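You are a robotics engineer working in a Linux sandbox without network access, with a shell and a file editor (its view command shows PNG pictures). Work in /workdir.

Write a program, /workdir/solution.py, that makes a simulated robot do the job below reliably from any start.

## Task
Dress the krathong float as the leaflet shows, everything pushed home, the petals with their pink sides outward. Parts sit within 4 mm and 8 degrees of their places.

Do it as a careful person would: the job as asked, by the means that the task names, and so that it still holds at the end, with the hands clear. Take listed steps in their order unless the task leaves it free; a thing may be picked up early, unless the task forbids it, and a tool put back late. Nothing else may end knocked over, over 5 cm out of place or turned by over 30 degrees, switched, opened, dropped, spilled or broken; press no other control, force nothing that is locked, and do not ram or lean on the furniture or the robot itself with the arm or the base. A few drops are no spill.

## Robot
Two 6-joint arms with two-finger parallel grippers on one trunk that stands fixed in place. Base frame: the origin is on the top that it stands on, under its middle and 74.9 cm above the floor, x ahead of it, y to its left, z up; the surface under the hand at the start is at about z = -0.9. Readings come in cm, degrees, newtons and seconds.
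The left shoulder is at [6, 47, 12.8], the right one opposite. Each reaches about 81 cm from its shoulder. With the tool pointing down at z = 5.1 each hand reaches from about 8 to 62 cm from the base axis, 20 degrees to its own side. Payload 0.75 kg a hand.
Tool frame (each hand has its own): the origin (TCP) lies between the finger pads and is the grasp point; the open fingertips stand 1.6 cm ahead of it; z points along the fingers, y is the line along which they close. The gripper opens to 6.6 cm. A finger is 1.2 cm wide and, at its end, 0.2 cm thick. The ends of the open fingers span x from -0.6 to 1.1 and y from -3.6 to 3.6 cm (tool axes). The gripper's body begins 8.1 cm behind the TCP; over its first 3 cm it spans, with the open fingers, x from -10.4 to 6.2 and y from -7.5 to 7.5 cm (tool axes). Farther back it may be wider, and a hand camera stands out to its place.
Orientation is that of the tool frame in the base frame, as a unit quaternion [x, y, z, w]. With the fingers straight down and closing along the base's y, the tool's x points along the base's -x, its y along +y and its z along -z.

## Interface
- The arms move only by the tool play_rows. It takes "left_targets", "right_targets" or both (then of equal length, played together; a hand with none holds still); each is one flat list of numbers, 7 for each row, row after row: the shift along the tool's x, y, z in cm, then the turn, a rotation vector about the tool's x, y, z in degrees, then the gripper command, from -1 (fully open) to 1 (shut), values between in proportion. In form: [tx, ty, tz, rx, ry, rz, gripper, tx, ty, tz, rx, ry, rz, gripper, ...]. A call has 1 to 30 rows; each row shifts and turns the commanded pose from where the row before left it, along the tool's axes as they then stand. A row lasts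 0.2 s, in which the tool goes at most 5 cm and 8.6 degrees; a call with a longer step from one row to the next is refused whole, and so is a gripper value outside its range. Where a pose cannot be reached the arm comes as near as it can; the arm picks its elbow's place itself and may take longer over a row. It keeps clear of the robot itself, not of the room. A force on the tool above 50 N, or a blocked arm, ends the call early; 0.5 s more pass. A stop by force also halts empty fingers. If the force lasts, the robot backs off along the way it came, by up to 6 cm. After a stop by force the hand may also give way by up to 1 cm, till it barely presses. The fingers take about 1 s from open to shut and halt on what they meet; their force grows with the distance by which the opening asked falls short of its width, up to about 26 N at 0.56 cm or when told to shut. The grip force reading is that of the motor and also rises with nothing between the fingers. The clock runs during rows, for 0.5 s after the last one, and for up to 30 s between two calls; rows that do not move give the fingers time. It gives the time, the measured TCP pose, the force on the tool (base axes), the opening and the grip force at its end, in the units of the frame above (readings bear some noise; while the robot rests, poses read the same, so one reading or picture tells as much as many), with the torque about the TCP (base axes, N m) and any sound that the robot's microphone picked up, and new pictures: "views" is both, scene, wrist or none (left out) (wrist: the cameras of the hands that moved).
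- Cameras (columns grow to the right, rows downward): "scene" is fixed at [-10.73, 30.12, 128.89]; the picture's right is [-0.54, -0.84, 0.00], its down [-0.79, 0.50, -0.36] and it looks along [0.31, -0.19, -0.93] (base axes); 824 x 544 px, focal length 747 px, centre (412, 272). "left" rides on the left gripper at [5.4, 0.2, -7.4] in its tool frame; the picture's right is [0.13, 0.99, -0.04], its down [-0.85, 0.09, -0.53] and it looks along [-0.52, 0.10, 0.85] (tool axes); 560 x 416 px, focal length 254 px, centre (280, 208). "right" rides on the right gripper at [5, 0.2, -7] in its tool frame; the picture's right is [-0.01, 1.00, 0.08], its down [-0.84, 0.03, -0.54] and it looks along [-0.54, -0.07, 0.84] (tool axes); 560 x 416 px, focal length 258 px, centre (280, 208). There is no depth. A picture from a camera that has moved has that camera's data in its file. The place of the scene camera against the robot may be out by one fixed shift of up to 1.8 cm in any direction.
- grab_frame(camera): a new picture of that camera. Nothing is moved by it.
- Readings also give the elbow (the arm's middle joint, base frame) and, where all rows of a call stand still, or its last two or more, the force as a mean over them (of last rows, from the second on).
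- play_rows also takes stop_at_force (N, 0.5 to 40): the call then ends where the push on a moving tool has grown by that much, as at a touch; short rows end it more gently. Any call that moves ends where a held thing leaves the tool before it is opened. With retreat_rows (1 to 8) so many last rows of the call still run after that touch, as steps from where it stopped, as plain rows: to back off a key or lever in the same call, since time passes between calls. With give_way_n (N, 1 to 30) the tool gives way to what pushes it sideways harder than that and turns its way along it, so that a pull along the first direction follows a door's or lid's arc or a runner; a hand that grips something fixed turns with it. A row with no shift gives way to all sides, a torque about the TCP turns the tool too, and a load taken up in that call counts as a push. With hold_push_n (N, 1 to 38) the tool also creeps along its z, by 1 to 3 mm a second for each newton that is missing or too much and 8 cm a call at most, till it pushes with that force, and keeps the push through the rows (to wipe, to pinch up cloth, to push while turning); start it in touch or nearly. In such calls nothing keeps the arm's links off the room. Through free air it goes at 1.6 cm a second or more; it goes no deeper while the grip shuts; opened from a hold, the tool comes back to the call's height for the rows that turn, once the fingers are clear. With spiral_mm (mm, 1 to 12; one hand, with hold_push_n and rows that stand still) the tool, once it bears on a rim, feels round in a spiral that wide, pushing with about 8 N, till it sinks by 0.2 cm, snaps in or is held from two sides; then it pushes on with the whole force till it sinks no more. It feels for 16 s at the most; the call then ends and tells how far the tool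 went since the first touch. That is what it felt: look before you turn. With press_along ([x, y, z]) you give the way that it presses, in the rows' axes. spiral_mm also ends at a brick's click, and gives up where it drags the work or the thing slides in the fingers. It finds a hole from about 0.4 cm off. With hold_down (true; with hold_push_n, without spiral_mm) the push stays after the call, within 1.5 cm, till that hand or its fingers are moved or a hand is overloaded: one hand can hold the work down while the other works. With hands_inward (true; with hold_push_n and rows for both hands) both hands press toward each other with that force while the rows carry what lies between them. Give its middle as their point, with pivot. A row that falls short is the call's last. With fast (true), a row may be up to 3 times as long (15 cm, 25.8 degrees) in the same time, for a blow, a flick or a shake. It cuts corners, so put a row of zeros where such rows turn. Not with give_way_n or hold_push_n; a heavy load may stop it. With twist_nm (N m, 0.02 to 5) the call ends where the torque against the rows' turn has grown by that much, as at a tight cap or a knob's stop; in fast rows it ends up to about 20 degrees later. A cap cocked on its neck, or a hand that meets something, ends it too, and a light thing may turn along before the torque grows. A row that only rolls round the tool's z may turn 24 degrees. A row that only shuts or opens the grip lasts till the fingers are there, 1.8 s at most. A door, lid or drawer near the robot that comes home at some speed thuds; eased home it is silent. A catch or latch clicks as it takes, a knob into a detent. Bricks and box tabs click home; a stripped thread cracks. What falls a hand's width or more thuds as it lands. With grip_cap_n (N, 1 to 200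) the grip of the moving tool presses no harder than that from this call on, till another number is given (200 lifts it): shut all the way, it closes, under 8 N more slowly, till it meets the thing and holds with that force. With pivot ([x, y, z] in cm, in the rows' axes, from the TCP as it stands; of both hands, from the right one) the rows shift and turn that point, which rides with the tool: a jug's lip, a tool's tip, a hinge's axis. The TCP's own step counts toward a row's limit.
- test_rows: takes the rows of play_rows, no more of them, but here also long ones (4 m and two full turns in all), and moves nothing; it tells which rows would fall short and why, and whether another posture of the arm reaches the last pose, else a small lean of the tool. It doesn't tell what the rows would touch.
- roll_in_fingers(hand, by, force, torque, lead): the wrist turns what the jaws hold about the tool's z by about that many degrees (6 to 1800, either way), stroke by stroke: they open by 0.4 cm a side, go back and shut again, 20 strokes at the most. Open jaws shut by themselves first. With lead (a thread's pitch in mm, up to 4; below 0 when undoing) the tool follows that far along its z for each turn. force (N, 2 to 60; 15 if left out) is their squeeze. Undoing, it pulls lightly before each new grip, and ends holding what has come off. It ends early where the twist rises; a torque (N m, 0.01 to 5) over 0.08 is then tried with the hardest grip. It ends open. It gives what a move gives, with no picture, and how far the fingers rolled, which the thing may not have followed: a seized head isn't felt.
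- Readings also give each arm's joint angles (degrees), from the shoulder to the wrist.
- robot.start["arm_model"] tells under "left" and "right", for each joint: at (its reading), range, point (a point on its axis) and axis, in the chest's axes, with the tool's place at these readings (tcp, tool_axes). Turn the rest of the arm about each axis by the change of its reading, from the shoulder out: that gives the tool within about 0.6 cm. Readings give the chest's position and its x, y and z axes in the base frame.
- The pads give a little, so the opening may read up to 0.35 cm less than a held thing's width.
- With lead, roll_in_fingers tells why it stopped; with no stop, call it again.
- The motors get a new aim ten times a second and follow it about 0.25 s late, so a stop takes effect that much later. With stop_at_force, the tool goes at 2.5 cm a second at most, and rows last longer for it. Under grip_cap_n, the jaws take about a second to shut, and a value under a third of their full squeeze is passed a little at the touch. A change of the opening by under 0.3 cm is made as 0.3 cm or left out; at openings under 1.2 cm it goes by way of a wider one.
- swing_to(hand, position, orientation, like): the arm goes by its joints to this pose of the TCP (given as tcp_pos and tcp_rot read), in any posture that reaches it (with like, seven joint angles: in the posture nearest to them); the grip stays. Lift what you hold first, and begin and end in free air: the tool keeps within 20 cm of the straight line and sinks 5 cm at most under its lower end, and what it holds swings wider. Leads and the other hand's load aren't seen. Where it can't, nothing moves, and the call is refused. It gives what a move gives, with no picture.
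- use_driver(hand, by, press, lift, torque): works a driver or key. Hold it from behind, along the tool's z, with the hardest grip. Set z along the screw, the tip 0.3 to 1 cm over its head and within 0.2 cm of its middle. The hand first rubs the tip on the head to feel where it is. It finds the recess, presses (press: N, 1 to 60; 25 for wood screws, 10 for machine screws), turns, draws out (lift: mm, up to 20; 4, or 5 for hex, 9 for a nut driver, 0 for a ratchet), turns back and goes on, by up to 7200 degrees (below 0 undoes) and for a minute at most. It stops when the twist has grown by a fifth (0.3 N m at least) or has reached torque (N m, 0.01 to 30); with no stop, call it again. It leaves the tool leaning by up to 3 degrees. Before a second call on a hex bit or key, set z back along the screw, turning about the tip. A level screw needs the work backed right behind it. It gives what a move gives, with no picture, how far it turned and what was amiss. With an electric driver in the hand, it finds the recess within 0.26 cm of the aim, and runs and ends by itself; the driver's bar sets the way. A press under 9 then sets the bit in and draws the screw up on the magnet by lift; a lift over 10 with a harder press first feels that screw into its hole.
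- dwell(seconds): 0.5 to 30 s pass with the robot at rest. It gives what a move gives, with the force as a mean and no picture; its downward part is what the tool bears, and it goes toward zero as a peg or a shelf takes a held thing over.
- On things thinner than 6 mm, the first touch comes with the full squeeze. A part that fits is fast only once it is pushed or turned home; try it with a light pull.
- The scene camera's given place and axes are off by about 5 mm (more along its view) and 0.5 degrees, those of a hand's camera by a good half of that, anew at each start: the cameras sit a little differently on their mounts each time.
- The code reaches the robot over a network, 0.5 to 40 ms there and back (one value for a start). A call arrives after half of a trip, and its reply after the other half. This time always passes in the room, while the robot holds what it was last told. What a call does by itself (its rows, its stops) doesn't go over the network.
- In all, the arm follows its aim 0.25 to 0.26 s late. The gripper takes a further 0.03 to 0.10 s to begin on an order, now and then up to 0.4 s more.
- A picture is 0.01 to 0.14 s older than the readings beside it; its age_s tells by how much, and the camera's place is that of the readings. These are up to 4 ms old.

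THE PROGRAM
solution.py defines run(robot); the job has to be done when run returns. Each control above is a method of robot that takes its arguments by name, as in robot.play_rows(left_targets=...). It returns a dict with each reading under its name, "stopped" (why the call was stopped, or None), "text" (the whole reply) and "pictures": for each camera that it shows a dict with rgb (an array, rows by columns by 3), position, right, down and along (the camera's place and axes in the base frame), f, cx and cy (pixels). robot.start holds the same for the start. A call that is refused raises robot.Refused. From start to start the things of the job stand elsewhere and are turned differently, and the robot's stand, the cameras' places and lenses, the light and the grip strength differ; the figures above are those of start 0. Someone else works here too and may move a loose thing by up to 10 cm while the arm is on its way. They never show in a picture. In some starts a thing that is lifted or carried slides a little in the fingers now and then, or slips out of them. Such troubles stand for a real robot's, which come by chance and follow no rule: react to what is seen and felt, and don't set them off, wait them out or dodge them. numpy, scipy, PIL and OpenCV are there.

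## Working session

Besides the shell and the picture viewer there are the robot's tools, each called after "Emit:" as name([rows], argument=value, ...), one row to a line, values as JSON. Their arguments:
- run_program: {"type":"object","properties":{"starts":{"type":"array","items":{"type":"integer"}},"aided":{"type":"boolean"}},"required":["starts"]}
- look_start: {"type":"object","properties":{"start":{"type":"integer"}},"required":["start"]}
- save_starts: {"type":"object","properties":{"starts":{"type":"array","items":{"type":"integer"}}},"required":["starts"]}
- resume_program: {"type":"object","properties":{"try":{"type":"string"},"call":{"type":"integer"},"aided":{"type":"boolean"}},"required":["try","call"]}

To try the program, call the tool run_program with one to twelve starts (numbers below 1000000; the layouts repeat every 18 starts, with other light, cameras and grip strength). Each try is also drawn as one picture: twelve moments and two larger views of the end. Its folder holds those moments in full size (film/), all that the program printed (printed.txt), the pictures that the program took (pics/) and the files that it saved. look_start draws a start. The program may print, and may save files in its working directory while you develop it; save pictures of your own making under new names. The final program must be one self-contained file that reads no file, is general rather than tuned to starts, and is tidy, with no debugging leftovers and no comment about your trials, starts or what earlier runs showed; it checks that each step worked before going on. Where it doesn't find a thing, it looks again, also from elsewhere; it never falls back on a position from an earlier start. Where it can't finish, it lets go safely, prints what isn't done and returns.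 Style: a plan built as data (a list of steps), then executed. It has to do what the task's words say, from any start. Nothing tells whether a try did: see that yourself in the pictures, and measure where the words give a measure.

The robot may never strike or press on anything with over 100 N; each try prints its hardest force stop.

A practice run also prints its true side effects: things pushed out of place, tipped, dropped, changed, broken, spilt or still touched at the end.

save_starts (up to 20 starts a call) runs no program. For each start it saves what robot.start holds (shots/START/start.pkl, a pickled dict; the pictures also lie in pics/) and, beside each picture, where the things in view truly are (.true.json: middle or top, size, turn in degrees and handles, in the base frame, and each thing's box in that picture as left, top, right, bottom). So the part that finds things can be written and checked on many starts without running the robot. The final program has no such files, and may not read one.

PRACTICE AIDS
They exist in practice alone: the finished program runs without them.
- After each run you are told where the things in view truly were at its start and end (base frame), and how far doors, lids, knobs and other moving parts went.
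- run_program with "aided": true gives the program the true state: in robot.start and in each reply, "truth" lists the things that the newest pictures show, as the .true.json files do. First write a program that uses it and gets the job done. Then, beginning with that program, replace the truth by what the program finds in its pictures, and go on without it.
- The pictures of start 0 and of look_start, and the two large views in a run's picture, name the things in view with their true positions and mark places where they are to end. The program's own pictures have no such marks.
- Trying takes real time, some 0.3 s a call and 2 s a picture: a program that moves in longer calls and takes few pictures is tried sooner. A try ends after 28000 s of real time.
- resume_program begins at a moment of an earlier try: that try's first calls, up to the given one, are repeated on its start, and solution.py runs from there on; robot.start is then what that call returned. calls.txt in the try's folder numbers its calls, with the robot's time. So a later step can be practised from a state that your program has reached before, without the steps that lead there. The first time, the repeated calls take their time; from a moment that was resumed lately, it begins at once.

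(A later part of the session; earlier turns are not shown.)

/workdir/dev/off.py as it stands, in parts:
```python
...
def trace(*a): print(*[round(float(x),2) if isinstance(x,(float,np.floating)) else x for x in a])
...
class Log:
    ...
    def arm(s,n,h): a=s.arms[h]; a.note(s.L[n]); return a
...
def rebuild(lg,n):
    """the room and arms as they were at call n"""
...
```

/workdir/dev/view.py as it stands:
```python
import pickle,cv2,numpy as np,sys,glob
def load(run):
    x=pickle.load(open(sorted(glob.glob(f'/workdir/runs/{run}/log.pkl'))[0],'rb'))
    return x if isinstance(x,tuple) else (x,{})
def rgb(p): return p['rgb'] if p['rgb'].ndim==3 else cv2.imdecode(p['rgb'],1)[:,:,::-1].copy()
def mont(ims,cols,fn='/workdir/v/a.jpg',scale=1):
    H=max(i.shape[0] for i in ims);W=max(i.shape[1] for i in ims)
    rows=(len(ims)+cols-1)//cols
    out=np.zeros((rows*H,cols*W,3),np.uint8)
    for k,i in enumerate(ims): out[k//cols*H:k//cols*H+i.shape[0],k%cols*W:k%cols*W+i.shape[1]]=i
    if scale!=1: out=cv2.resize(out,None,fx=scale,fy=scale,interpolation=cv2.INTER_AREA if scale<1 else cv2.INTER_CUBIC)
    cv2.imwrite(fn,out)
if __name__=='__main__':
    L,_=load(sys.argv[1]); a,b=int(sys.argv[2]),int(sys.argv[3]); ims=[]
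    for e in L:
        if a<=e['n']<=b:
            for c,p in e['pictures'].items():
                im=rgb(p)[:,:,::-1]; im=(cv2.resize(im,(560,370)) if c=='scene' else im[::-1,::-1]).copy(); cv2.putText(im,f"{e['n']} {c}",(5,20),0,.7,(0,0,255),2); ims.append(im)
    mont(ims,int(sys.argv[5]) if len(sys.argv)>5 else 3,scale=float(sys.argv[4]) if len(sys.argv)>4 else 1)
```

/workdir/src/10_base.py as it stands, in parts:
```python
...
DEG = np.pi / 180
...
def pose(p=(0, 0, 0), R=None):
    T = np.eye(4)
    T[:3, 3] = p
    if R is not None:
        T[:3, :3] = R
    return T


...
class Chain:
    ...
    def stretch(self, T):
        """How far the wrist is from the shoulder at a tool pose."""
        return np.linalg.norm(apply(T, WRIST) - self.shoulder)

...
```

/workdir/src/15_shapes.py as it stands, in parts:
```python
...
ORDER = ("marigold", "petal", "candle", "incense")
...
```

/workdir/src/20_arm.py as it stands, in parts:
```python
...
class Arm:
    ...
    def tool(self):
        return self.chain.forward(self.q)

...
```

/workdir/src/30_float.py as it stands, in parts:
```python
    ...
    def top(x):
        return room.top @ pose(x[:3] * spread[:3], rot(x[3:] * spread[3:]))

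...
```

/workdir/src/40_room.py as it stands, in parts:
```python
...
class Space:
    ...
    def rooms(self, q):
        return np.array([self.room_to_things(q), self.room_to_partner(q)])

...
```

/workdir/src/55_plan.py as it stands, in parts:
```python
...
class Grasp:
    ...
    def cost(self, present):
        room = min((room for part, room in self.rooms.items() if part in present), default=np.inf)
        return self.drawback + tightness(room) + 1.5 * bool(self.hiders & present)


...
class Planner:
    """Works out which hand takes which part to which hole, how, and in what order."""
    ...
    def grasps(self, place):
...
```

View /workdir/v/a.jpg

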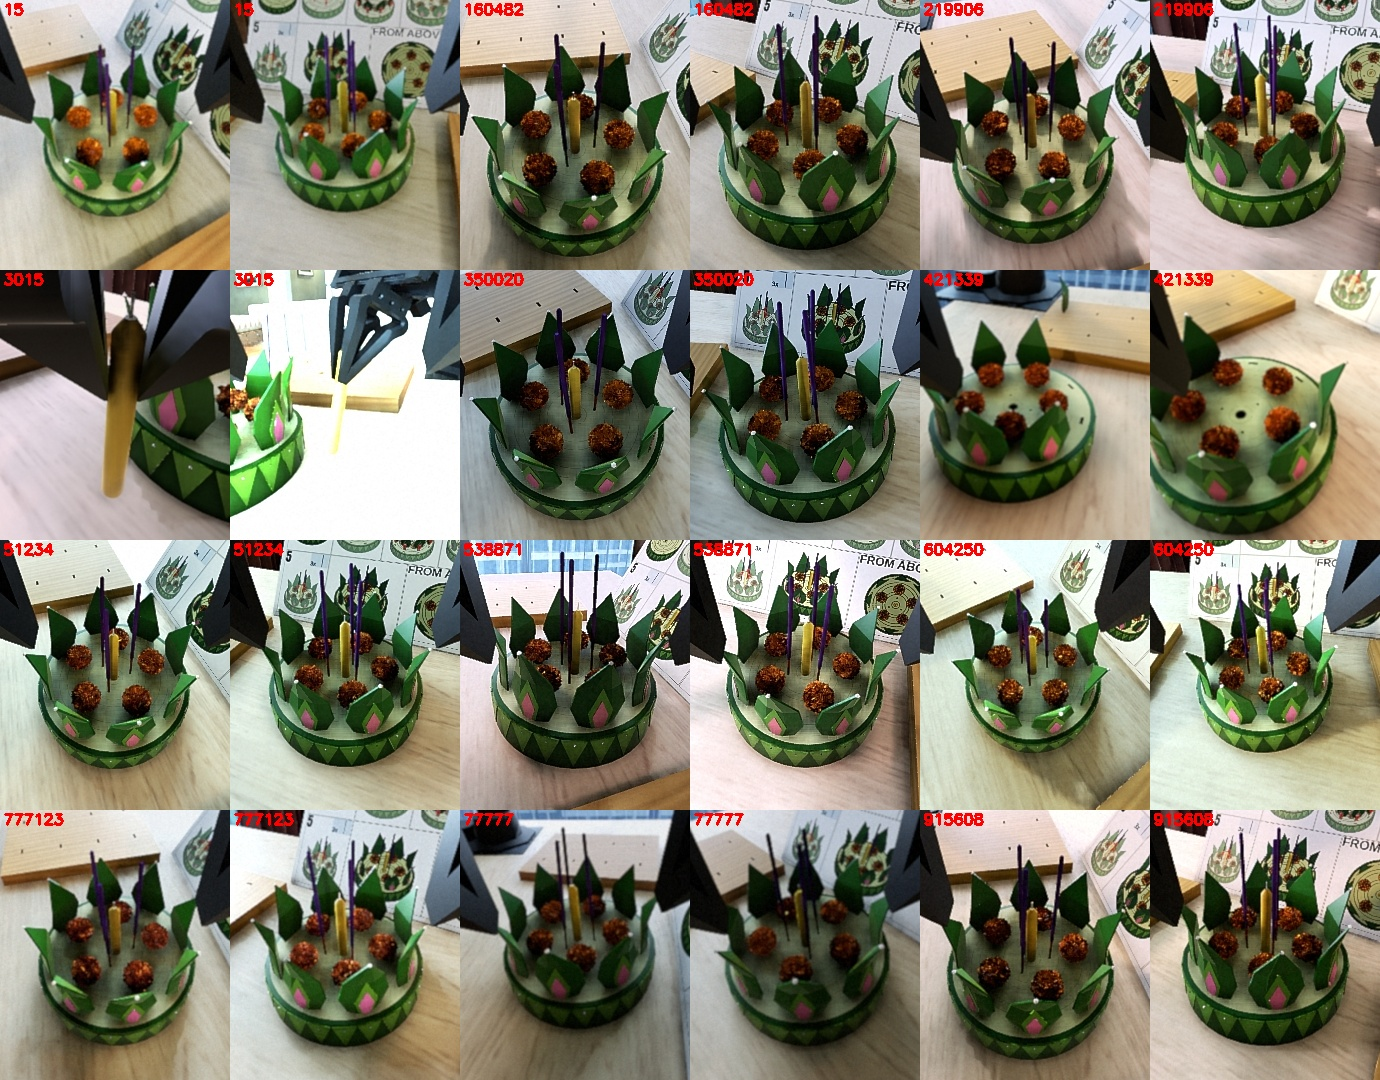

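```bash
cd /workdir && grep -E "stage" runs/039_start421339/trace.txt | cut -c1-400; awk '$1>=835 && $1<=1045' runs/039_start421339/trace.txt | grep -v seated | cut -c1-150
```

```text
109 295 stage marigold 11.29 [('r', None, 13, 4.3, 25), ('r', None, 10, 4.3, 25), ('r', None, 11, 4.3, 25), ('r', None, 9, 4.3, 25), ('r', None, 12, 4.3, 25)]
109 295 stage petal 34.41 [('l', None, 5, 7.3, 19), ('r', 5, 6, 7.3, 19), ('l', None, 5, 7.3, 19), ('r', 5, 7, 7.3, 19), ('l', None, 5, 7.3, 19), ('l', None, 3, 7.3, 19), ('r', 5, 8, 7.3, 14), ('l', None, 5, 7.3, 19), ('l', None, 4, 7.3, 19), ('l', None, 1, 5.0, 35), ('l', None, 2, 7.3, 19)]
109 295 stage candle 2.77 [('r', None, 0, 8.4, 20)]
109 295 stage incense 10.76 [('r', None, 14, 11.4, 20), ('r', None, 15, 11.4, 20), ('r', None, 16, 11.4, 15)]
1014 1478 stage marigold 0.0 []
1042 1520 stage marigold 0.0 []
1048 1535 stage marigold 0.0 []
1076 1572 stage marigold 0.0 []
1082 1587 stage marigold 0.0 []
1110 1624 stage marigold 0.0 []
1116 1637 stage marigold 0.0 []
1144 1678 stage marigold 0.0 []
1150 1693 stage marigold 0.0 []
1179 1731 stage marigold 0.0 []
1185 1746 stage marigold 0.0 []
1214 1784 stage marigold 0.0 []
836 1262 creep -0.59 [ 0.15 -0.02  1.06] [ 2.8 -3.6  1.5] 2.67
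837 1263 creep -0.53 [0.01 0.11 0.7 ] [ 2.  -2.3  2.3] 2.67
838 1264 creep -0.35 [0.05 0.04 0.45] [ 0.4 -0.9  3.3] 2.67
839 1264 creep -0.45 [ 0.02 -0.09 -0.  ] [ 1.4 -0.8  2.6] 2.67
840 1266 grip 0.74
841 1267 creep 0.65 [-0.1   0.06  0.04] [ 2.8 -1.9 -1.1] 0.74
842 1268 creep 0.65 [-0.29  0.15  0.19] [-1.  -1.1 -6.6] 0.74
843 1268 creep 0.65 [-0.37  0.14  0.59] [ 2.1 -2.7 -6.2] 0.74
844 1269 creep 0.65 [-0.08  0.14  1.29] [-0.6 -0.2 -5.7] 0.74
845 1270 creep 0.65 [0.07 0.12 1.87] [-0.3 -0.9 -5.8] 0.74
846 1270 creep 0.65 [0.12 0.11 2.56] [ 0.   0.6 -5.9] 0.74
847 1271 creep 0.65 [-0.02  0.12  3.22] [ 1.   0.5 -4.7] 0.74
847 1271 STEP gauge
853 1285 gauge petal [2.66 0.11 4.07] [ 0.07  0.1  -0.21] [-0.68  0.84 -0.42] [0.57 0.71] 0.74 1
853 1285 STEP insert
858 1295 hover [-0.    0.02 -0.  ] [0.54 0.71] 0.74
858 1295 register [16] [ 0.2   0.12 -0.02  0.   -0.    0.  ] 0.0
858 1295 peek 0.5 [0.5  0.87 0.  ] 0
860 1298 register [ 1 16] [ 0.06  0.18 -0.05 -0.    0.01  0.31] 0.01
863 1301 shift [0. 0.]
864 1301 creep -0.57 [-0.08 -0.17  2.33] [ 6.8 -5.3  1.8] 0.74
865 1302 creep -0.49 [-0.   -0.04  1.92] [ 6.8 -6.   2.8] 0.74
866 1303 creep -0.52 [-0.   -0.04  1.49] [ 7.  -5.6  2.8] 0.74
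867 1304 creep -0.57 [-0.08  0.1   0.73] [-9.3  8.5 -2.4] 0.74
868 1304 creep -0.38 [-0.07  0.12  0.79] [-9.1  8.9 -0.9] 0.74
869 1305 creep -0.44 [-0.01  0.06  0.56] [-11.6  10.6   0. ] 0.74
870 1306 creep -0.21 [0.04 0.06 0.34] [-12.8  11.9   0.1] 0.74
871 1306 creep -0.35 [ 0.28 -0.11  0.3 ] [-4.4  3.5  1.1] 0.74
872 1307 creep -0.35 [ 0.21 -0.29  0.1 ] [-2.3  1.1  4. ] 0.74
873 1308 creep -0.35 [-0.01 -0.29  0.08] [11.  -9.9 11.7] 0.74
873 1308 MISS petal 1 0 -0.08
874 1309 lift [-0.07  0.02 -0.03] [10.5 -9.4  8.8]
875 1309 lift [-0.1   0.02 -0.04] [-1.3 -0.8  3.8]
876 1310 lift [-0.09  0.01 -0.04] [-2.7  1.6  2.9]
877 1311 lift [-0.12  0.   -0.  ] [ 9.9 -8.5  4.1]
878 1312 lift [-0.11 -0.01 -0.  ] [ 9.6 -8.8  2.5]
879 1312 lift [-0.09  0.02 -0.  ] [ 9.3 -7.9  0.1]
880 1313 lift [ 0.13 -0.06  0.53] [ 4.  -3.6 -0.7]
881 1314 creep 0.65 [ 0.01 -0.01  0.  ] [ 2.4 -3.3 -4.5] 0.74
882 1314 creep 0.65 [-0.15  0.08  0.14] [ 0.  -0.9 -5. ] 0.74
883 1315 creep 0.65 [ 0.01 -0.09  1.21] [-2.7  2.4 -4.7] 0.74
888 1325 gauge petal [2.63 0.39 4.07] [-0.03  0.27  0.  ] [-2.79 -0.88  0.46] [0.49 0.69] 0.74 1
892 1335 hover [-0.01 -0.05 -0.  ] [0.46 0.69] 0.74
892 1335 register [ 1 16] [-0.13 -0.33 -0.13  0.   -0.    0.07] 0.02
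892 1335 shift [0. 0.]
893 1337 creep -0.53 [0.12 0.01 2.01] [ 18.1 -16.    0.4] 0.74
894 1337 creep -0.55 [0.12 0.02 1.71] [ 16.2 -13.9   1.2] 0.74
895 1338 creep -0.45 [ 0.05 -0.04  1.48] [ 4.9 -4.7 -1.2] 0.74
896 1339 creep -0.57 [ 0.04 -0.07  1.4 ] [ 12.  -10.6   1.6] 0.74
897 1339 creep -0.52 [-0.08  0.07  0.53] [ 14.7 -11.8   0.9] 0.74
898 1340 creep -0.18 [-0.08  0.07  0.51] [-0.9  1.3 -1.3] 0.74
899 1341 creep -0.16 [-0.03  0.01  0.63] [-7.   5.7 -2.7] 0.74
900 1341 creep -0.28 [ 0.06 -0.07  0.79] [-1.8  1.2 -0.7] 0.74
901 1342 creep -0.44 [ 0.17 -0.15  0.77] [ 5.3 -3.3  0.7] 0.74
902 1343 creep -0.42 [ 0.12 -0.02  0.06] [ 6.9 -5.4  3. ] 0.74
905 1346 creep -0.58 [ 0.05 -0.25  4.2 ] [ 0.8 -0.7 -3.6] 0.74
906 1347 creep -0.64 [ 0.03 -0.09  3.93] [ 14.6 -12.9   1.8] 0.74
907 1347 creep -0.6 [ 0.06 -0.06  3.84] [10.2 -9.4  2.2] 0.74
908 1348 creep -0.58 [-0.06  0.06  3.4 ] [11.9 -9.4  2.4] 0.74
909 1349 creep -0.61 [0.01 0.08 2.97] [10.5 -8.4  2.6] 0.74
910 1350 creep -0.52 [ 0.02 -0.02  2.99] [ 5.5 -4.   1.3] 0.74
911 1350 creep -0.53 [ 0.14 -0.05  2.75] [-5.4  5.6 -1.2] 0.74
912 1351 creep -0.6 [-0.02  0.05  2.47] [-8.1  7.4 -2. ] 0.74
913 1352 creep -0.53 [-0.06  0.07  1.96] [-11.5  10.7  -0.8] 0.74
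914 1353 creep -0.54 [ 0.15 -0.11  1.84] [ 3.  -2.   3.9] 0.74
915 1353 creep -0.5 [ 0.07 -0.07  1.11] [ 3.7 -2.3  4.1] 0.74
916 1354 creep -0.38 [-0.02 -0.11  0.93] [ 0.9 -1.1  3.2] 0.74
917 1355 creep -0.58 [-0.11  0.    0.4 ] [0.5 0.1 3.1] 0.74
920 1358 creep -0.56 [-0.06 -0.01  2.01] [ 9.7 -8.2 -0.1] 0.74
921 1359 creep -0.55 [ 0.03 -0.01  1.52] [ 14.9 -13.3   1.8] 0.74
922 1359 creep -0.59 [-0.08  0.05  0.73] [ 14.6 -14.4   0.9] 0.74
923 1360 creep -0.38 [-0.04  0.02  0.75] [ 3.9 -2.5 -0.8] 0.74
924 1361 creep -0.4 [ 0.06 -0.09  0.91] [-4.   4.2 -2.8] 0.74
925 1362 creep -0.56 [-0.01 -0.    0.38] [ 10.6 -10.1   1.2] 0.74
926 1362 creep -0.35 [-0.   -0.02  0.33] [ 2.1 -0.6 -0.4] 0.74
927 1363 creep -0.35 [0.08 0.01 0.19] [ 4.5 -4.   1.9] 0.74
928 1364 creep -0.35 [ 0.18 -0.07  0.12] [ 6.8 -6.   2.6] 0.74
929 1364 creep -0.35 [ 0.16 -0.11  0.08] [ 3.6 -2.7  2.5] 0.74
930 1365 creep -0.35 [ 0.1  -0.17  0.05] [-1.   0.3  2.6] 0.74
931 1366 creep -0.35 [-0.09 -0.17  0.03] [ 3.7 -3.3  8.4] 0.74
931 1366 MISS petal 1 1 -0.03
932 1367 lift [-0.04  0.01 -0.02] [ 4.4 -3.5  6.2]
933 1367 lift [-0.04 -0.   -0.01] [ 7.9 -7.4  4. ]
934 1368 lift [-0.    0.01 -0.01] [ 6.5 -5.5  1.8]
935 1369 lift [ 0.16 -0.09  0.74] [-12.3  10.2  -2.7]
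936 1369 creep 0.65 [ 0.04 -0.01 -0.11] [ 4.2 -4.3  0.4] 0.74
937 1370 creep 0.65 [-0.1   0.24 -0.18] [-4.3  3.4 -3. ] 0.74
938 1371 creep 0.65 [0.07 0.25 0.48] [ 1.3 -0.4 -3.4] 0.74
939 1372 creep 0.65 [ 0.05 -0.    1.18] [-4.   4.9 -5.9] 0.74
944 1381 gauge petal [2.59 0.46 4.05] [-0.04  0.09 -0.02] [-0.22 -0.12  0.83] [0.42 0.66] 0.74 1
948 1392 hover [ 0.03 -0.05  0.02] [0.43 0.65] 0.74
948 1392 register [16] [ 0.05  0.14 -0.01  0.   -0.   -0.  ] 0.0
948 1392 peek 0.5 [0.5  0.87 0.  ] 0
950 1395 register [14  1 16] [ 0.1   0.03 -0.01  0.01  0.03 -0.05] 0.16
953 1398 shift [0. 0.]
954 1398 creep -0.63 [ 0.08 -0.12  2.23] [-9.1  8.   0.6] 0.74
955 1399 creep -0.63 [-0.12 -0.08  1.28] [ 5.  -4.9  3.7] 0.74
956 1400 creep -0.46 [-0.05 -0.02  0.96] [ 5.6 -3.5  2.5] 0.74
957 1401 creep -0.61 [0.02 0.05 0.39] [ 3.3 -3.4  3.2] 0.74
958 1401 creep -0.35 [0.02 0.02 0.07] [-12.5  11.    1.1] 0.74
959 1402 creep -0.35 [ 0.06 -0.02  0.07] [ 1.4 -0.9  4.7] 0.74
960 1403 creep -0.32 [ 0.14 -0.09  0.05] [ 8.4 -5.7 13.5] 0.74
960 1403 MISS petal 1 2 -0.05
961 1403 lift [ 0.01 -0.01 -0.01] [ 6.1 -3.6 10.8]
962 1404 lift [ 0.02 -0.04 -0.01] [ 11.  -10.    9.8]
963 1405 lift [-0.   -0.05  0.  ] [ 6.9 -5.4  7.2]
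964 1406 lift [ 0.09 -0.05  0.02] [ 6.6 -5.7  1.6]
965 1406 lift [ 0.1  -0.02  0.15] [-10.2   8.8  -3.2]
966 1407 creep 0.65 [-0.06  0.02  0.3 ] [ 9.  -7.5  0.5] 0.74
967 1408 creep 0.65 [-0.13  0.05  0.43] [-6.5  5.2 -3.7] 0.74
968 1409 creep 0.65 [-0.2   0.02  1.06] [-5.8  4.2 -3.7] 0.74
973 1418 gauge petal [2.6  0.42 4.02] [-0.01 -0.02 -0.04] [1.28 0.62 1.62] [0.35 0.67] 0.74 1
978 1428 hover [0.02 0.07 0.01] [0.35 0.66] 0.74
978 1428 register [ 1 16] [ 0.09 -0.06  0.01  0.   -0.01 -0.14] 0.0
978 1428 shift [0.05 0.  ]
979 1429 creep -0.55 [ 0.04 -0.12  2.  ] [-2.6  2.1  1.4] 0.74
980 1430 creep -0.55 [ 0.07 -0.01  1.31] [ 4.  -1.9  3.5] 0.74
981 1431 creep -0.48 [-0.13  0.02  0.82] [ 1.2 -1.4  3.5] 0.74
982 1432 creep -0.47 [-0.12 -0.01  0.47] [ 2.8 -2.7  2.8] 0.74
985 1434 creep -0.63 [ 0.15 -0.14  2.6 ] [ 8.2 -7.1  3.3] 0.74
986 1435 creep -0.56 [-0.03  0.03  1.43] [10.9 -9.1  1.2] 0.74
987 1436 creep -0.54 [-0.08  0.07  1.31] [-1.   0.3 -0.5] 0.74
988 1436 creep -0.48 [-0.02  0.02  1.38] [-11.    9.4  -0.8] 0.74
989 1437 creep -0.51 [ 0.17 -0.17  1.49] [-5.3  4.6  1.7] 0.74
990 1438 creep -0.57 [ 0.12 -0.05  0.99] [ 3.7 -3.   3.9] 0.74
991 1439 creep -0.64 [0.03 0.06 0.1 ] [ 4.  -4.   2.6] 0.74
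992 1439 creep -0.35 [ 0.13 -0.03  0.11] [ 7.4 -5.3  9.4] 0.74
992 1439 MISS petal 1 3 -0.11
993 1440 lift [ 0.01 -0.01  0.  ] [-4.8  4.8  2.6]
994 1441 lift [-0.02 -0.    0.  ] [-6.3  5.8 -0.4]
995 1441 lift [-0.02 -0.    0.  ] [-1.7  0.4  0.2]
996 1442 lift [0.08 0.06 0.02] [-2.5  3.9 -1.8]
997 1443 lift [0.15 0.01 0.04] [-5.8  5.2 -2.7]
998 1444 lift [ 0.24 -0.14  0.49] [-1.6  1.2 -2.9]
999 1445 creep 0.65 [-0.04  0.04  0.2 ] [ 6.2 -5.3 -1.4] 0.74
1000 1445 creep 0.65 [-0.14  0.07  0.33] [ 4.9 -2.9 -4.2] 0.74
1001 1446 creep 0.65 [-0.13  0.03  1.06] [-2.   1.4 -4.9] 0.74
1006 1456 gauge petal [2.65 0.42 4.04] [ 0.05 -0.03  0.02] [-0.84 -0.12 -1.87] [0.45 0.69] 0.74 1
1006 1456 TROUBLE the left hand can't reach its goal
1006 1456 STEP wake
1008 1458 STEP inspect_float
1014 1478 locate [39.93 -2.48  3.15] 0.0 3.95 0.47
1014 1478 STEP choose_stations
1014 1478 stage marigold 0.0 []
1014 1478 STEP draw_float
1018 1488 creep -0.62 [0.14 0.05 3.76] [1.8 1.9 4.2] 2.99
1019 1489 creep -0.63 [ 0.08 -0.04  3.15] [1.8 2.6 3.4] 2.99
1020 1489 creep -0.63 [ 0.06 -0.04  2.44] [2.  1.5 3.8] 2.99
1021 1490 creep -0.61 [-0.06 -0.07  1.62] [-0.6 -1.4  2.7] 2.99
1022 1491 creep -0.54 [0.   0.03 1.22] [2.3 2.3 3.8] 2.99
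1023 1491 creep -0.61 [0.05 0.1  0.62] [2.5 2.8 3.8] 2.99
1024 1492 creep -0.62 [-0.02 -0.02  0.1 ] [1.2 1.9 4.7] 2.99
1025 1493 creep -0.29 [-0.    0.    0.08] [ 3.5  4.8 12.7] 2.99
1025 1493 laid right 12 0 0 [-0.    0.    0.08] [ 3.5  4.8 12.7]
1028 1499 creep 0.65 [-0.03 -0.08  0.  ] [-0.8 -0.6 -2.3] 3.01
1029 1500 creep 0.65 [-0.17 -0.28  0.15] [-1.4 -3.5 -4.8] 2.99
1030 1501 creep 0.65 [-0.09 -0.03  0.59] [-0.6 -2.  -5.5] 2.99
1031 1501 creep 0.65 [-0.04  0.08  1.14] [ 0.3 -0.1 -6.1] 2.99
1032 1502 creep 0.65 [-0.01  0.03  1.75] [-0.8 -1.2 -5.2] 2.99
1033 1503 creep 0.65 [-0.01  0.07  2.48] [-1.7 -1.3 -5.8] 2.99
1034 1504 creep 0.65 [0.04 0.07 3.07] [-0.5 -1.6 -5.3] 2.99
1034 1504 STEP wake
1036 1505 STEP inspect_float
1042 1520 locate [37.42 -2.    3.15] 0.0 3.95 0.49
1042 1520 STEP choose_stations
1042 1520 station left 2.27 [22.42 -2.    8.43]
1042 1520 station right 2.28 [20.42 -2.    8.43]
1042 1520 stage marigold 0.0 []
1042 1520 TROUBLE there is no way to set every petal
1042 1520 STEP wake
1044 1524 STEP inspect_float
```

```bash
cd /workdir && grep -E "gauge (cand|mari)" runs/039_start3015/trace.txt | cut -c1-200; grep -h "gauge [a-z]" runs/0{32,33,36,39}_*/trace.txt | python -c "
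import sys,re,numpy as np
D={}
for l in sys.stdin:
    v=[np.array(x.split(),float) for x in re.findall(r'\[([^\]]*)\]',l)]
    D.setdefault(l.split()[3],[]).append(v[3])
for k,v in D.items():
    v=np.array(v); print(k,len(v),np.sort(v[:,0])[:12],np.sort(v[:,1])[:16])
"; awk '$1>=1078 && $1<=1118' runs/039_start77777/trace.txt | cut -c1-150 | head -70
```

```text
126 330 gauge marigold [ 1.82 -0.    3.16] [ 0.07  0.03 -0.69] [-1.97  4.58 -1.  ] [0.47 0.29] 2.5 1
139 374 gauge marigold [ 1.69 -0.01  3.54] [-0.06  0.02 -0.31] [-3.47  1.77  2.27] [0.53 0.3 ] 2.5 1
151 417 gauge marigold [ 1.68 -0.02  3.56] [-0.07  0.01 -0.3 ] [-2.87  2.3   3.21] [0.51 0.37] 2.5 1
206 482 gauge marigold [ 1.75 -0.02  3.59] [ 0.02  0.02 -0.2 ] [-3.18  2.38 -0.12] [0.45 0.4 ] 2.5 1
257 545 gauge marigold [1.84 0.04 3.56] [ 0.03  0.04 -0.33] [-3.72  0.94  1.25] [0.49 0.33] 2.46 1
302 604 gauge marigold [1.65 0.12 3.69] [-0.06  0.16 -0.14] [-5.64  0.69  1.42] [0.48 0.33] 2.46 1
332 632 gauge marigold [1.79 0.07 3.34] [ 0.14 -0.05 -0.33] [ 2.82  4.29 -3.27] [0.44 0.36] 2.46 1
373 687 gauge marigold [1.87 0.04 3.68] [ 0.08  0.09 -0.24] [-3.66  0.83  2.1 ] [0.49 0.36] 2.46 1
968 1534 gauge candle [ 2.77 -0.05  7.79] [-0.1  -0.05 -0.04] [-0.03  0.38 -0.84] [0.55 0.23] 0.99 1
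981 1572 gauge candle [ 2.78 -0.05  7.73] [-0.09 -0.06 -0.1 ] [-0.16  0.48 -1.08] [0.53 0.23] 0.99 1
994 1612 gauge candle [ 2.79 -0.04  7.73] [-0.08 -0.05 -0.09] [ 0.01  0.51 -0.52] [0.54 0.24] 0.99 1
1006 1650 gauge candle [ 2.79 -0.05  7.75] [-0.08 -0.05 -0.07] [-0.    0.57 -0.71] [0.52 0.26] 0.99 1
1019 1690 gauge candle [ 2.79 -0.02  7.71] [-0.08 -0.03 -0.12] [-0.06  0.27 -0.12] [0.52 0.25] 0.99 1
1032 1729 gauge candle [ 2.78 -0.05  7.79] [-0.09 -0.06 -0.04] [-0.25  0.53 -1.47] [0.56 0.2 ] 0.99 1
marigold 245 [0.35 0.4  0.4  0.4  0.4  0.41 0.41 0.41 0.41 0.41 0.41 0.42] [0.29 0.3  0.31 0.32 0.33 0.33 0.34 0.36 0.36 0.36 0.36 0.36 0.36 0.37
 0.37 0.37]
petal 584 [0.24 0.25 0.26 0.28 0.29 0.3  0.3  0.32 0.32 0.33 0.33 0.33] [0.51 0.51 0.52 0.53 0.53 0.54 0.54 0.55 0.55 0.55 0.55 0.56 0.56 0.56
 0.57 0.57]
candle 48 [0.4  0.41 0.44 0.45 0.46 0.46 0.48 0.48 0.49 0.5  0.5  0.5 ] [0.2  0.23 0.23 0.24 0.25 0.26 0.37 0.42 0.42 0.46 0.48 0.49 0.49 0.51
 0.51 0.51]
incense 138 [0.42 0.44 0.44 0.45 0.45 0.45 0.45 0.45 0.45 0.46 0.46 0.46] [0.51 0.52 0.53 0.55 0.55 0.57 0.57 0.58 0.59 0.59 0.59 0.59 0.6  0.6
 0.61 0.61]
1080 1651 part incense 16 [-0.04  0.    0.26] [-0.46 -0.19 -0.  ] [0.61]
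1080 1651 STEP inspect_float
1086 1665 locate [36.12  2.47  3.36] 0.0 0.0 0.39
1086 1665 seated candle 0 True [0.08 0.14 0.07] 1.05 0.56
1086 1665 seated petal 1 True [0.07 0.03 0.12] 2.24 0.62
1086 1665 seated petal 2 True [0.08 0.18 0.1 ] 4.8 0.59
1086 1665 seated petal 3 True [0.02 0.15 0.07] 3.59 0.59
1086 1665 seated petal 4 True [0.05 0.27 0.11] 7.04 0.63
1086 1665 seated petal 5 True [ 0.04  0.13 -0.01] 2.72 0.56
1086 1665 seated petal 6 True [ 0.19  0.19 -0.08] 2.66 0.49
1086 1665 seated petal 7 True [0.14 0.08 0.03] 2.89 0.45
1086 1665 seated petal 8 True [0.15 0.11 0.08] 1.93 0.54
1086 1665 seated marigold 9 True [-0.02 -0.01  0.08] 0.85 0.55
1086 1665 seated marigold 10 True [ 0.04 -0.04  0.03] 0.3 0.52
1086 1665 seated marigold 11 True [-0.08  0.01  0.07] 0.52 0.53
1086 1665 seated marigold 12 True [0.04 0.04 0.07] 1.4 0.54
1086 1665 seated marigold 13 True [-0.04  0.03 -0.03] 0.11 0.54
1086 1665 seated incense 14 True [ 0.03  0.19 -0.1 ] 1.93 0.54
1086 1665 seated incense 15 True [0.05 0.05 0.04] 1.72 0.5
1086 1665 seated incense 16 True [0.05 0.03 0.09] 1.73 0.51
1086 1665 STEP check_dressing
1086 1665 TROUBLE a part has left the float
1086 1665 STEP wake
1088 1668 STEP inspect_float
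1092 1679 locate [36.12  2.48  3.36] 0.0 0.0 0.4
1092 1679 seated candle 0 True [-0.02  0.05 -0.29] 1.6 0.54
1092 1679 seated petal 1 True [0.   0.05 0.09] 3.29 0.62
1092 1679 seated petal 2 True [-0.05  0.03 -0.14] 3.29 0.6
1092 1679 seated petal 3 True [-0.01  0.07  0.17] 2.84 0.62
1092 1679 seated petal 4 False [ 0.02  0.28 -0.01] 3.32 0.64
1092 1679 seated petal 5 True [-0.08 -0.    0.27] 1.66 0.56
1092 1679 seated petal 6 True [0.03 0.02 0.16] 0.52 0.48
1092 1679 seated petal 7 True [-0.02  0.08  0.07] 1.43 0.51
1092 1679 seated petal 8 True [ 0.07  0.06 -0.01] 1.33 0.57
1092 1679 seated marigold 9 True [ 0.01 -0.06  0.09] 0.7 0.49
1092 1679 seated marigold 10 True [-0.06 -0.04  0.15] 0.67 0.51
1092 1679 seated marigold 11 True [-0.06 -0.03  0.14] 0.64 0.53
1092 1679 seated marigold 12 True [-0.01  0.04  0.06] 1.56 0.55
1092 1679 seated marigold 13 True [-0.15  0.03  0.15] 1.56 0.33
1092 1679 seated incense 14 True [ 0.09  0.17 -0.06] 4.71 0.39
1092 1679 seated incense 15 True [0.07 0.04 0.01] 1.8 0.48
1092 1679 seated incense 16 True [0.1  0.04 0.02] 2.21 0.53
1092 1679 STEP survey
1112 1741 rack [35.52 32.33  0.82] [24.04 30.07] 576.16
1112 1741 rack [ 28.5  -26.5    0.82] [24.88 29.65] 594.97
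1112 1741 STEP choose_stations
1112 1741 stage marigold 0.0 []
1112 1741 stage petal 0.0 []
1112 1741 stage candle 0.0 []
1112 1741 stage incense 0.0 []
1112 1741 STEP inspect_float
1117 1762 locate [36.14  2.44  3.36] 0.0 0.0 0.39
1117 1762 seated candle 0 True [-0.02 -0.06  0.04] 2.49 0.6
1117 1762 seated petal 1 True [0.08 0.07 0.1 ] 2.92 0.61
1117 1762 seated petal 2 True [0.02 0.05 0.03] 3.8 0.6
1117 1762 seated petal 3 True [-0.01  0.12  0.11] 1.8 0.58
1117 1762 seated petal 4 True [0.04 0.13 0.04] 2.68 0.57
1117 1762 seated petal 5 True [-0.02  0.2   0.14] 2.66 0.58
1117 1762 seated petal 6 True [ 0.03 -0.01  0.23] 0.54 0.46
1117 1762 seated petal 7 True [-0.01  0.04  0.2 ] 2.21 0.48
1117 1762 seated petal 8 True [0.06 0.12 0.08] 1.29 0.52
1117 1762 seated marigold 9 True [-0.04 -0.03  0.14] 0.75 0.54
1117 1762 seated marigold 10 True [0.04 0.1  0.06] 1.8 0.5
1117 1762 seated marigold 11 True [-0.04  0.01  0.13] 0.34 0.53
1117 1762 seated marigold 12 True [0.06 0.05 0.01] 1.07 0.54
1117 1762 seated marigold 13 True [-0.06  0.02  0.07] 1.29 0.54
1117 1762 seated incense 14 True [ 0.07  0.07 -0.04] 2.57 0.44
1117 1762 seated incense 15 True [0.02 0.08 0.06] 1.71 0.49
1117 1762 seated incense 16 True [-0.04  0.09  0.02] 2.31 0.52
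1117 1762 STEP check_dressing
```

```bash
cd /workdir && cat > dev/q1.py <<'E'
exec(open('/workdir/dev/off.py').read())
lg=Log('039_start421339')
for n in (109,1042,1076,1144):
    room,arms=rebuild(lg,n+ (0 if n==109 else 6))
    P=Planner(room,arms)
    print('n',n,room.top[:3,3],room.fixtures['ahead'].corners[:4].round(1).tolist())
    present=frozenset(room.parts)
    for place in P.places:
        if place.kind.name=='petal' and (place.hole in (1,2,8) or (place.hole is None and n>109)):
            print(' place',place.hole,place.pose[:3,3])
            for key,g in P.grasps(place):
                T=place.pose@g.tool
                print('    ',key[0].hand,key[1],round(g.tool[2,3],1),round(np.arccos(-g.tool[2,2])/DEG),'draw',round(g.drawback,2),'stretch',round(g.arm.chain.stretch(T),1),'cost',round(g.cost(present),2),{p.hole:round(float(r),2) for p,r in g.rooms.items() if r<.6})
E
python dev/q1.py; grep -h "stage petal" runs/0{33,36,39}_*/trace.txt | awk '$1<130{print $5}' | sort -n | tr '\n' ' '
```

```text
n 109 [39.64 -2.37  3.48] [[50.4, 19.5, -0.2], [66.8, 20.9, 27.8], [54.1, -23.0, -0.2], [70.6, -21.6, 27.8]]
 place 1 [47.63 -2.19  1.59]
     left 1 5.0 35 draw 3.89 stretch 56.8 cost 3.99 {2: -0.68, 9: 0.13}
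     left 3 4.9 45 draw 4.41 stretch 54.6 cost 4.51 {2: -0.95, 3: -0.12, 9: 0.11}
     left 17 7.2 46 draw 4.28 stretch 57.1 cost 4.38 {2: 0.46}
     right 0 5.0 35 draw 3.56 stretch 54.4 cost 3.66 {8: -0.6, 9: 0.13, 14: 0.31}
     right 2 4.9 45 draw 4.23 stretch 52.4 cost 4.52 {7: -0.15, 8: -0.86, 9: 0.11}
     right 16 7.2 46 draw 3.91 stretch 55.2 cost 4.04 {8: 0.35}
 place 2 [45.16  3.41  1.59]
     left 1 5.0 35 draw 3.17 stretch 48.1 cost 3.27 {3: -0.68, 10: 0.57, 15: -0.79}
     left 11 7.3 19 draw 0.9 stretch 55.0 cost 1.0 {14: 0.08}
     left 13 7.3 27 draw 1.64 stretch 51.8 cost 1.74 {}
     left 15 7.3 36 draw 2.28 stretch 48.3 cost 2.38 {}
 place 8 [45.42 -7.89  1.59]
     right 0 5.0 35 draw 3.33 stretch 45.0 cost 3.43 {7: -0.6, 13: 0.39, 16: -0.67}
     right 8 7.3 14 draw 1.06 stretch 55.4 cost 1.16 {14: 0.01}
     right 10 7.3 19 draw 0.61 stretch 52.5 cost 0.77 {14: 0.08}
     right 12 7.3 27 draw 1.71 stretch 49.3 cost 1.88 {}
     right 14 7.3 36 draw 2.43 stretch 45.8 cost 2.6 {}
     right 16 7.2 46 draw 3.71 stretch 42.5 cost 3.88 {7: 0.35}
n 1042 [37.42 -2.    3.15] [[50.5, 19.4, -0.6], [67.0, 20.9, 27.4], [54.3, -23.1, -0.6], [70.8, -21.7, 27.4]]
 place None [22.33 33.24 -0.04]
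     left 0 5.0 35 draw 2.86 stretch 18.3 cost 2.96 {}
     left 1 5.0 35 draw 2.23 stretch 31.5 cost 2.33 {}
     left 3 5.0 45 draw 2.54 stretch 33.3 cost 2.64 {}
     left 4 7.2 14 draw 1.22 stretch 25.1 cost 1.32 {}
     left 5 7.2 14 draw 1.71 stretch 21.3 cost 1.81 {}
     left 6 7.3 11 draw 1.14 stretch 23.4 cost 1.24 {}
     left 7 7.3 11 draw 1.35 stretch 23.1 cost 1.45 {}
     left 8 7.3 14 draw 1.06 stretch 21.6 cost 1.16 {}
     left 9 7.3 14 draw 0.96 stretch 24.8 cost 1.06 {}
     left 10 7.3 19 draw 1.22 stretch 20.0 cost 1.32 {}
     left 11 7.3 19 draw 0.75 stretch 26.6 cost 0.85 {}
     left 13 7.3 27 draw 0.76 stretch 28.5 cost 0.86 {}
     left 15 7.3 36 draw 0.78 stretch 30.6 cost 0.88 {}
     left 17 7.2 46 draw 0.99 stretch 32.5 cost 1.09 {}
     left as held 4.8 35 draw 0.41 stretch 30.7 cost 0.51 {}
 place 8 [43.17 -7.6   1.26]
     right 0 5.0 35 draw 3.37 stretch 43.6 cost inf {7: -0.64, 13: 0.4, 16: -0.63}
     right 8 7.3 14 draw 0.83 stretch 53.8 cost 0.97 {14: 0.05}
     right 10 7.3 19 draw 0.52 stretch 50.9 cost 0.65 {14: 0.12}
     right 12 7.3 27 draw 1.72 stretch 47.7 cost 1.85 {}
     right 14 7.3 36 draw 2.49 stretch 44.2 cost 2.67 {}
 place 1 [45.45 -1.9   1.25]
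     left 1 5.0 35 draw 3.58 stretch 55.1 cost 5.49 {9: 0.13, 2: -0.71}
     left 3 5.0 45 draw 4.18 stretch 52.8 cost inf {3: -0.11, 9: 0.12, 2: -0.99}
     left 17 7.2 46 draw 3.79 stretch 55.4 cost 3.98 {2: 0.47}
     left as held 4.8 35 draw 1.85 stretch 56.1 cost inf {9: -0.09, 2: -0.73}
     right 0 5.0 35 draw 3.39 stretch 52.8 cost inf {8: -0.64, 9: 0.13, 14: 0.34}
     right 2 5.0 45 draw 4.16 stretch 50.7 cost inf {7: -0.12, 8: -0.9, 9: 0.12}
     right 14 7.3 36 draw 2.98 stretch 55.8 cost 3.22 {14: 0.49}
     right 16 7.2 46 draw 3.65 stretch 53.4 cost 4.35 {8: 0.36}
 place 2 [43.03  3.75  1.25]
     left 1 5.0 35 draw 3.22 stretch 46.4 cost inf {3: -0.72, 10: 0.56, 15: -0.76}
     left 9 7.3 14 draw 1.2 stretch 56.2 cost 1.35 {14: 0.12}
     left 11 7.3 19 draw 0.68 stretch 53.3 cost 0.81 {14: 0.12}
     left 13 7.3 27 draw 1.6 stretch 50.1 cost 1.74 {}
     left 15 7.3 36 draw 2.33 stretch 46.6 cost 2.5 {}
     left as held 4.8 35 draw 1.32 stretch 46.3 cost inf {3: -0.73, 10: 0.43, 15: -0.34}
n 1076 [35.   -1.49  3.15] [[50.5, 19.4, -0.6], [67.0, 20.9, 27.4], [54.3, -23.1, -0.6], [70.8, -21.7, 27.4]]
 place None [22.33 33.24 -0.04]
     left 0 5.0 35 draw 2.86 stretch 18.3 cost 2.96 {}
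     left 1 5.0 35 draw 2.23 stretch 31.5 cost 2.33 {}
     left 3 5.0 45 draw 2.54 stretch 33.3 cost 2.64 {}
     left 4 7.2 14 draw 1.22 stretch 25.1 cost 1.32 {}
     left 5 7.2 14 draw 1.71 stretch 21.3 cost 1.81 {}
     left 6 7.3 11 draw 1.14 stretch 23.4 cost 1.24 {}
     left 7 7.3 11 draw 1.35 stretch 23.1 cost 1.45 {}
     left 8 7.3 14 draw 1.06 stretch 21.6 cost 1.16 {}
     left 9 7.3 14 draw 0.96 stretch 24.8 cost 1.06 {}
     left 10 7.3 19 draw 1.22 stretch 20.0 cost 1.32 {}
     left 11 7.3 19 draw 0.75 stretch 26.6 cost 0.85 {}
     left 13 7.3 27 draw 0.76 stretch 28.5 cost 0.86 {}
     left 15 7.3 36 draw 0.78 stretch 30.6 cost 0.88 {}
     left 17 7.2 46 draw 0.99 stretch 32.5 cost 1.09 {}
     left as held 4.8 35 draw 0.41 stretch 30.7 cost 0.51 {}
 place 8 [40.75 -7.1   1.26]
     right 0 5.0 35 draw 3.39 stretch 42.4 cost inf {7: -0.64, 13: 0.4, 16: -0.63}
     right 6 7.3 11 draw 1.24 stretch 55.3 cost 1.38 {14: 0.05}
     right 8 7.3 14 draw 0.7 stretch 52.5 cost 0.84 {14: 0.05}
     right 10 7.3 19 draw 0.51 stretch 49.6 cost 0.64 {14: 0.12}
     right 12 7.3 27 draw 1.71 stretch 46.4 cost 1.85 {}
     right 14 7.3 36 draw 2.53 stretch 42.8 cost 2.7 {}
 place 1 [43.03 -1.39  1.25]
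     left 1 5.0 35 draw 3.32 stretch 53.0 cost 5.24 {9: 0.13, 2: -0.71}
     left 3 5.0 45 draw 4.08 stretch 50.7 cost inf {3: -0.11, 9: 0.12, 2: -0.99}
     left 15 7.3 36 draw 2.86 stretch 55.8 cost 3.1 {14: 0.49}
     left 17 7.2 46 draw 3.51 stretch 53.2 cost 3.71 {2: 0.47}
     left as held 4.8 35 draw 1.53 stretch 54.0 cost inf {9: -0.09, 2: -0.73}
     right 0 5.0 35 draw 3.29 stretch 51.3 cost inf {8: -0.64, 9: 0.13, 14: 0.34}
     right 2 5.0 45 draw 4.16 stretch 49.2 cost inf {7: -0.12, 8: -0.9, 9: 0.12}
     right 14 7.3 36 draw 2.74 stretch 54.3 cost 2.98 {14: 0.49}
     right 16 7.2 46 draw 3.52 stretch 51.8 cost 4.22 {8: 0.36}
 place 2 [40.61  4.26  1.25]
     left 1 5.0 35 draw 3.26 stretch 44.5 cost inf {3: -0.72, 10: 0.56, 15: -0.76}
     left 9 7.3 14 draw 0.88 stretch 54.2 cost 1.03 {14: 0.12}
     left 11 7.3 19 draw 0.53 stretch 51.4 cost 0.67 {14: 0.12}
     left 13 7.3 27 draw 1.6 stretch 48.1 cost 1.74 {}
     left 15 7.3 36 draw 2.37 stretch 44.7 cost 2.54 {}
     left as held 4.8 35 draw 1.36 stretch 44.4 cost inf {3: -0.73, 10: 0.43, 15: -0.34}
n 1144 [29.95 -0.51  3.15] [[50.5, 19.4, -0.6], [67.0, 20.9, 27.4], [54.3, -23.1, -0.6], [70.8, -21.7, 27.4]]
 place None [22.33 33.24 -0.04]
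     left 0 5.0 35 draw 2.86 stretch 18.3 cost 2.96 {}
     left 1 5.0 35 draw 2.23 stretch 31.5 cost 2.33 {}
     left 3 5.0 45 draw 2.54 stretch 33.3 cost 2.64 {}
     left 4 7.2 14 draw 1.22 stretch 25.1 cost 1.32 {}
     left 5 7.2 14 draw 1.71 stretch 21.3 cost 1.81 {}
     left 6 7.3 11 draw 1.14 stretch 23.4 cost 1.24 {}
     left 7 7.3 11 draw 1.35 stretch 23.1 cost 1.45 {}
     left 8 7.3 14 draw 1.06 stretch 21.6 cost 1.16 {}
     left 9 7.3 14 draw 0.96 stretch 24.8 cost 1.06 {}
     left 10 7.3 19 draw 1.22 stretch 20.0 cost 1.32 {}
     left 11 7.3 19 draw 0.75 stretch 26.6 cost 0.85 {}
     left 13 7.3 27 draw 0.76 stretch 28.5 cost 0.86 {}
     left 15 7.3 36 draw 0.78 stretch 30.6 cost 0.88 {}
     left 17 7.2 46 draw 0.99 stretch 32.5 cost 1.09 {}
     left as held 4.8 35 draw 0.41 stretch 30.7 cost 0.51 {}
 place 8 [35.8  -6.01  1.26]
     right 0 5.0 35 draw 3.43 stretch 40.4 cost inf {7: -0.64, 13: 0.4, 16: -0.63}
     right 4 7.2 14 draw 1.59 stretch 55.6 cost 1.72 {14: 0.05}
     right 6 7.3 11 draw 0.93 stretch 52.9 cost 1.08 {14: 0.05}
     right 8 7.3 14 draw 0.61 stretch 50.1 cost 0.74 {14: 0.05}
     right 10 7.3 19 draw 0.51 stretch 47.2 cost 0.64 {14: 0.12}
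     right 12 7.3 27 draw 1.71 stretch 44.0 cost 1.85 {}
     right 14 7.3 36 draw 2.58 stretch 40.5 cost 2.75 {}
 place 1 [37.98 -0.27  1.25]
     left 1 5.0 35 draw 3.19 stretch 48.7 cost 5.1 {9: 0.13, 2: -0.71}
     left 3 5.0 45 draw 4.1 stretch 46.2 cost inf {3: -0.11, 9: 0.12, 2: -0.99}
     left 13 7.3 27 draw 1.92 stretch 54.2 cost 2.13 {14: -0.45}
     left 15 7.3 36 draw 2.37 stretch 51.3 cost 2.61 {14: 0.49}
     left 17 7.2 46 draw 3.37 stretch 48.6 cost 3.57 {2: 0.47}
     left as held 4.8 35 draw 1.29 stretch 49.6 cost inf {9: -0.09, 2: -0.73}
     right 0 5.0 35 draw 3.27 stretch 48.7 cost inf {8: -0.64, 9: 0.13, 14: 0.34}
     right 2 5.0 45 draw 4.18 stretch 46.4 cost inf {7: -0.12, 8: -0.9, 9: 0.12}
     right 12 7.3 27 draw 2.05 stretch 54.3 cost 2.25 {14: -0.45}
     right 14 7.3 36 draw 2.49 stretch 51.6 cost 2.73 {14: 0.49}
     right 16 7.2 46 draw 3.49 stretch 48.9 cost 4.19 {8: 0.36}
 place 2 [35.46  5.34  1.25]
     left 1 5.0 35 draw 3.32 stretch 40.9 cost inf {3: -0.72, 10: 0.56, 15: -0.76}
     left 5 7.2 14 draw 1.59 stretch 55.6 cost 1.73 {14: 0.12}
     left 7 7.3 11 draw 0.94 stretch 52.9 cost 1.09 {14: 0.12}
     left 9 7.3 14 draw 0.6 stretch 50.1 cost 0.75 {14: 0.12}
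     left 11 7.3 19 draw 0.5 stretch 47.3 cost 0.64 {14: 0.12}
     left 13 7.3 27 draw 1.6 stretch 44.1 cost 1.73 {}
     left 15 7.3 36 draw 2.45 stretch 40.7 cost 2.62 {}
     left as held 4.8 35 draw 1.43 stretch 40.6 cost inf {3: -0.73, 10: 0.43, 15: -0.34}
22.8 23.05 23.89 24.78 25.33 25.41 25.45 25.99 26.46 26.49 27.18 27.41 29.46 29.69 29.81 30.69 30.83 30.86 30.9 31.06 31.09 31.39 32.22 32.23 32.5 33.28 33.69 34.41 35.07 35.13 36.51 36.87 
```

```bash
cd /workdir && cat > dev/s14.py <<'E'
"""first-try misses by stretch and grip"""
exec(open('/workdir/dev/off.py').read())
import re,os,pickle
rows=[]
for r in sys.argv[1:]:
  for f in sorted(glob.glob(f'/workdir/runs/{r}_start*/trace.txt')):
    name=f.split('/')[-2]
    if name.endswith('3015'): continue
    try: lg=Log(name)
    except Exception as e: print(name,'no log'); continue
    L=open(f).read().splitlines()
    for i,l in enumerate(L):
        w=l.split()
        if len(w)>4 and w[2]=='shift': n0=int(w[0])
        if len(w)>4 and w[2]=='gauge': hz=np.linalg.norm(np.array(re.findall(r'\[([^\]]*)\]',l)[0].split(),float))
        if len(w)>5 and w[2] in('SUNK','MISS') and w[5]=='0':
            n=int(w[0]); h=[k for k in lg.L[n]['kw'] if k.endswith('_targets')][0].split('_')[0]; a=lg.arm(n,h)
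            rows.append((name,w[3],int(w[4]),h,a.chain.stretch(a.tool),hz,np.arccos(-a.tool[2,2])/DEG,w[2]=='MISS',n-n0))
    del lg
pickle.dump(rows,open('/tmp/s14.pkl','wb'))
for k in ORDER:
    for lo,hi in[(0,40),(40,46),(46,50),(50,53),(53,54),(54,55),(55,56),(56,57),(57,70)]:
        R=[r for r in rows if r[1]==k and lo<=r[4]<hi]
        if R: print(k,lo,hi,len(R),sum(r[7] for r in R),'calls %.1f'%np.mean([r[8] for r in R]))
for r in rows:
    if r[1]=='petal' and r[2]==1: print(r[0],r[3],*np.round(r[4:7],1),r[7],r[8])
E
python dev/s14.py 033 036 039
```

```text
marigold 0 40 5 0 calls 17.8
marigold 40 46 58 2 calls 17.6
marigold 46 50 49 2 calls 17.7
marigold 50 53 44 1 calls 17.5
marigold 53 54 5 0 calls 15.6
marigold 54 55 2 0 calls 22.0
marigold 55 56 1 1 calls 29.0
marigold 56 57 1 1 calls 20.0
petal 0 40 1 0 calls 31.0
petal 40 46 50 3 calls 17.5
petal 46 50 66 2 calls 17.7
petal 50 53 112 5 calls 18.5
petal 53 54 42 5 calls 18.6
petal 54 55 28 3 calls 19.4
petal 55 56 25 6 calls 19.5
petal 56 57 6 0 calls 22.2
petal 57 70 2 2 calls 20.5
candle 40 46 1 0 calls 20.0
candle 46 50 17 0 calls 18.1
candle 50 53 8 0 calls 20.9
candle 53 54 1 0 calls 23.0
candle 54 55 2 0 calls 24.0
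incense 46 50 18 1 calls 20.2
incense 50 53 32 3 calls 20.6
incense 53 54 23 4 calls 21.1
incense 54 55 10 0 calls 22.8
incense 55 56 5 0 calls 25.6
033_start125542 left 55.9 7.4 34.2 False 13
033_start233019 left 55.4 4.7 34.8 False 13
033_start371104 left 52.7 4.9 34.9 False 19
033_start459863 left 52.8 4.9 35.7 False 24
033_start48211 left 54.7 4.9 34.2 False 14
033_start512750 left 54.5 4.8 35.1 False 21
033_start678921 right 51.5 4.9 35.4 False 13
033_start745236 left 51.5 5.1 35.8 False 12
033_start90377 left 52.5 5.0 37.0 False 13
033_start964088 left 52.4 4.9 35.6 False 19
036_start143287 left 53.9 7.2 46.7 False 21
036_start15 right 53.9 7.2 35.2 False 13
036_start20411 left 53.7 7.2 37.4 False 27
036_start298764 left 54.4 7.7 39.0 True 9
036_start334921 left 56.8 4.6 34.9 False 14
036_start407733 right 52.6 7.1 35.8 False 14
036_start589106 left 53.8 7.1 45.2 False 33
036_start66150 left 53.5 7.6 40.1 False 26
036_start713580 left 56.4 5.1 36.9 False 45
036_start801467 left 53.8 7.1 36.9 False 18
036_start876543 right 53.2 7.3 36.8 False 14
039_start15 right 53.5 7.2 34.7 False 12
039_start160482 left 54.8 7.4 46.7 False 15
039_start219906 left 53.0 7.6 36.7 False 24
039_start350020 left 55.4 7.3 37.1 False 35
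039_start421339 left 57.5 4.9 36.5 True 10
039_start51234 left 58.1 5.4 35.7 True 31
039_start538871 right 51.0 7.1 27.7 False 26
039_start604250 right 54.9 7.2 37.2 False 19
039_start777123 left 56.1 4.9 34.7 False 24
039_start77777 left 54.4 7.1 36.6 False 17
039_start915608 left 53.2 7.0 46.1 False 26
```

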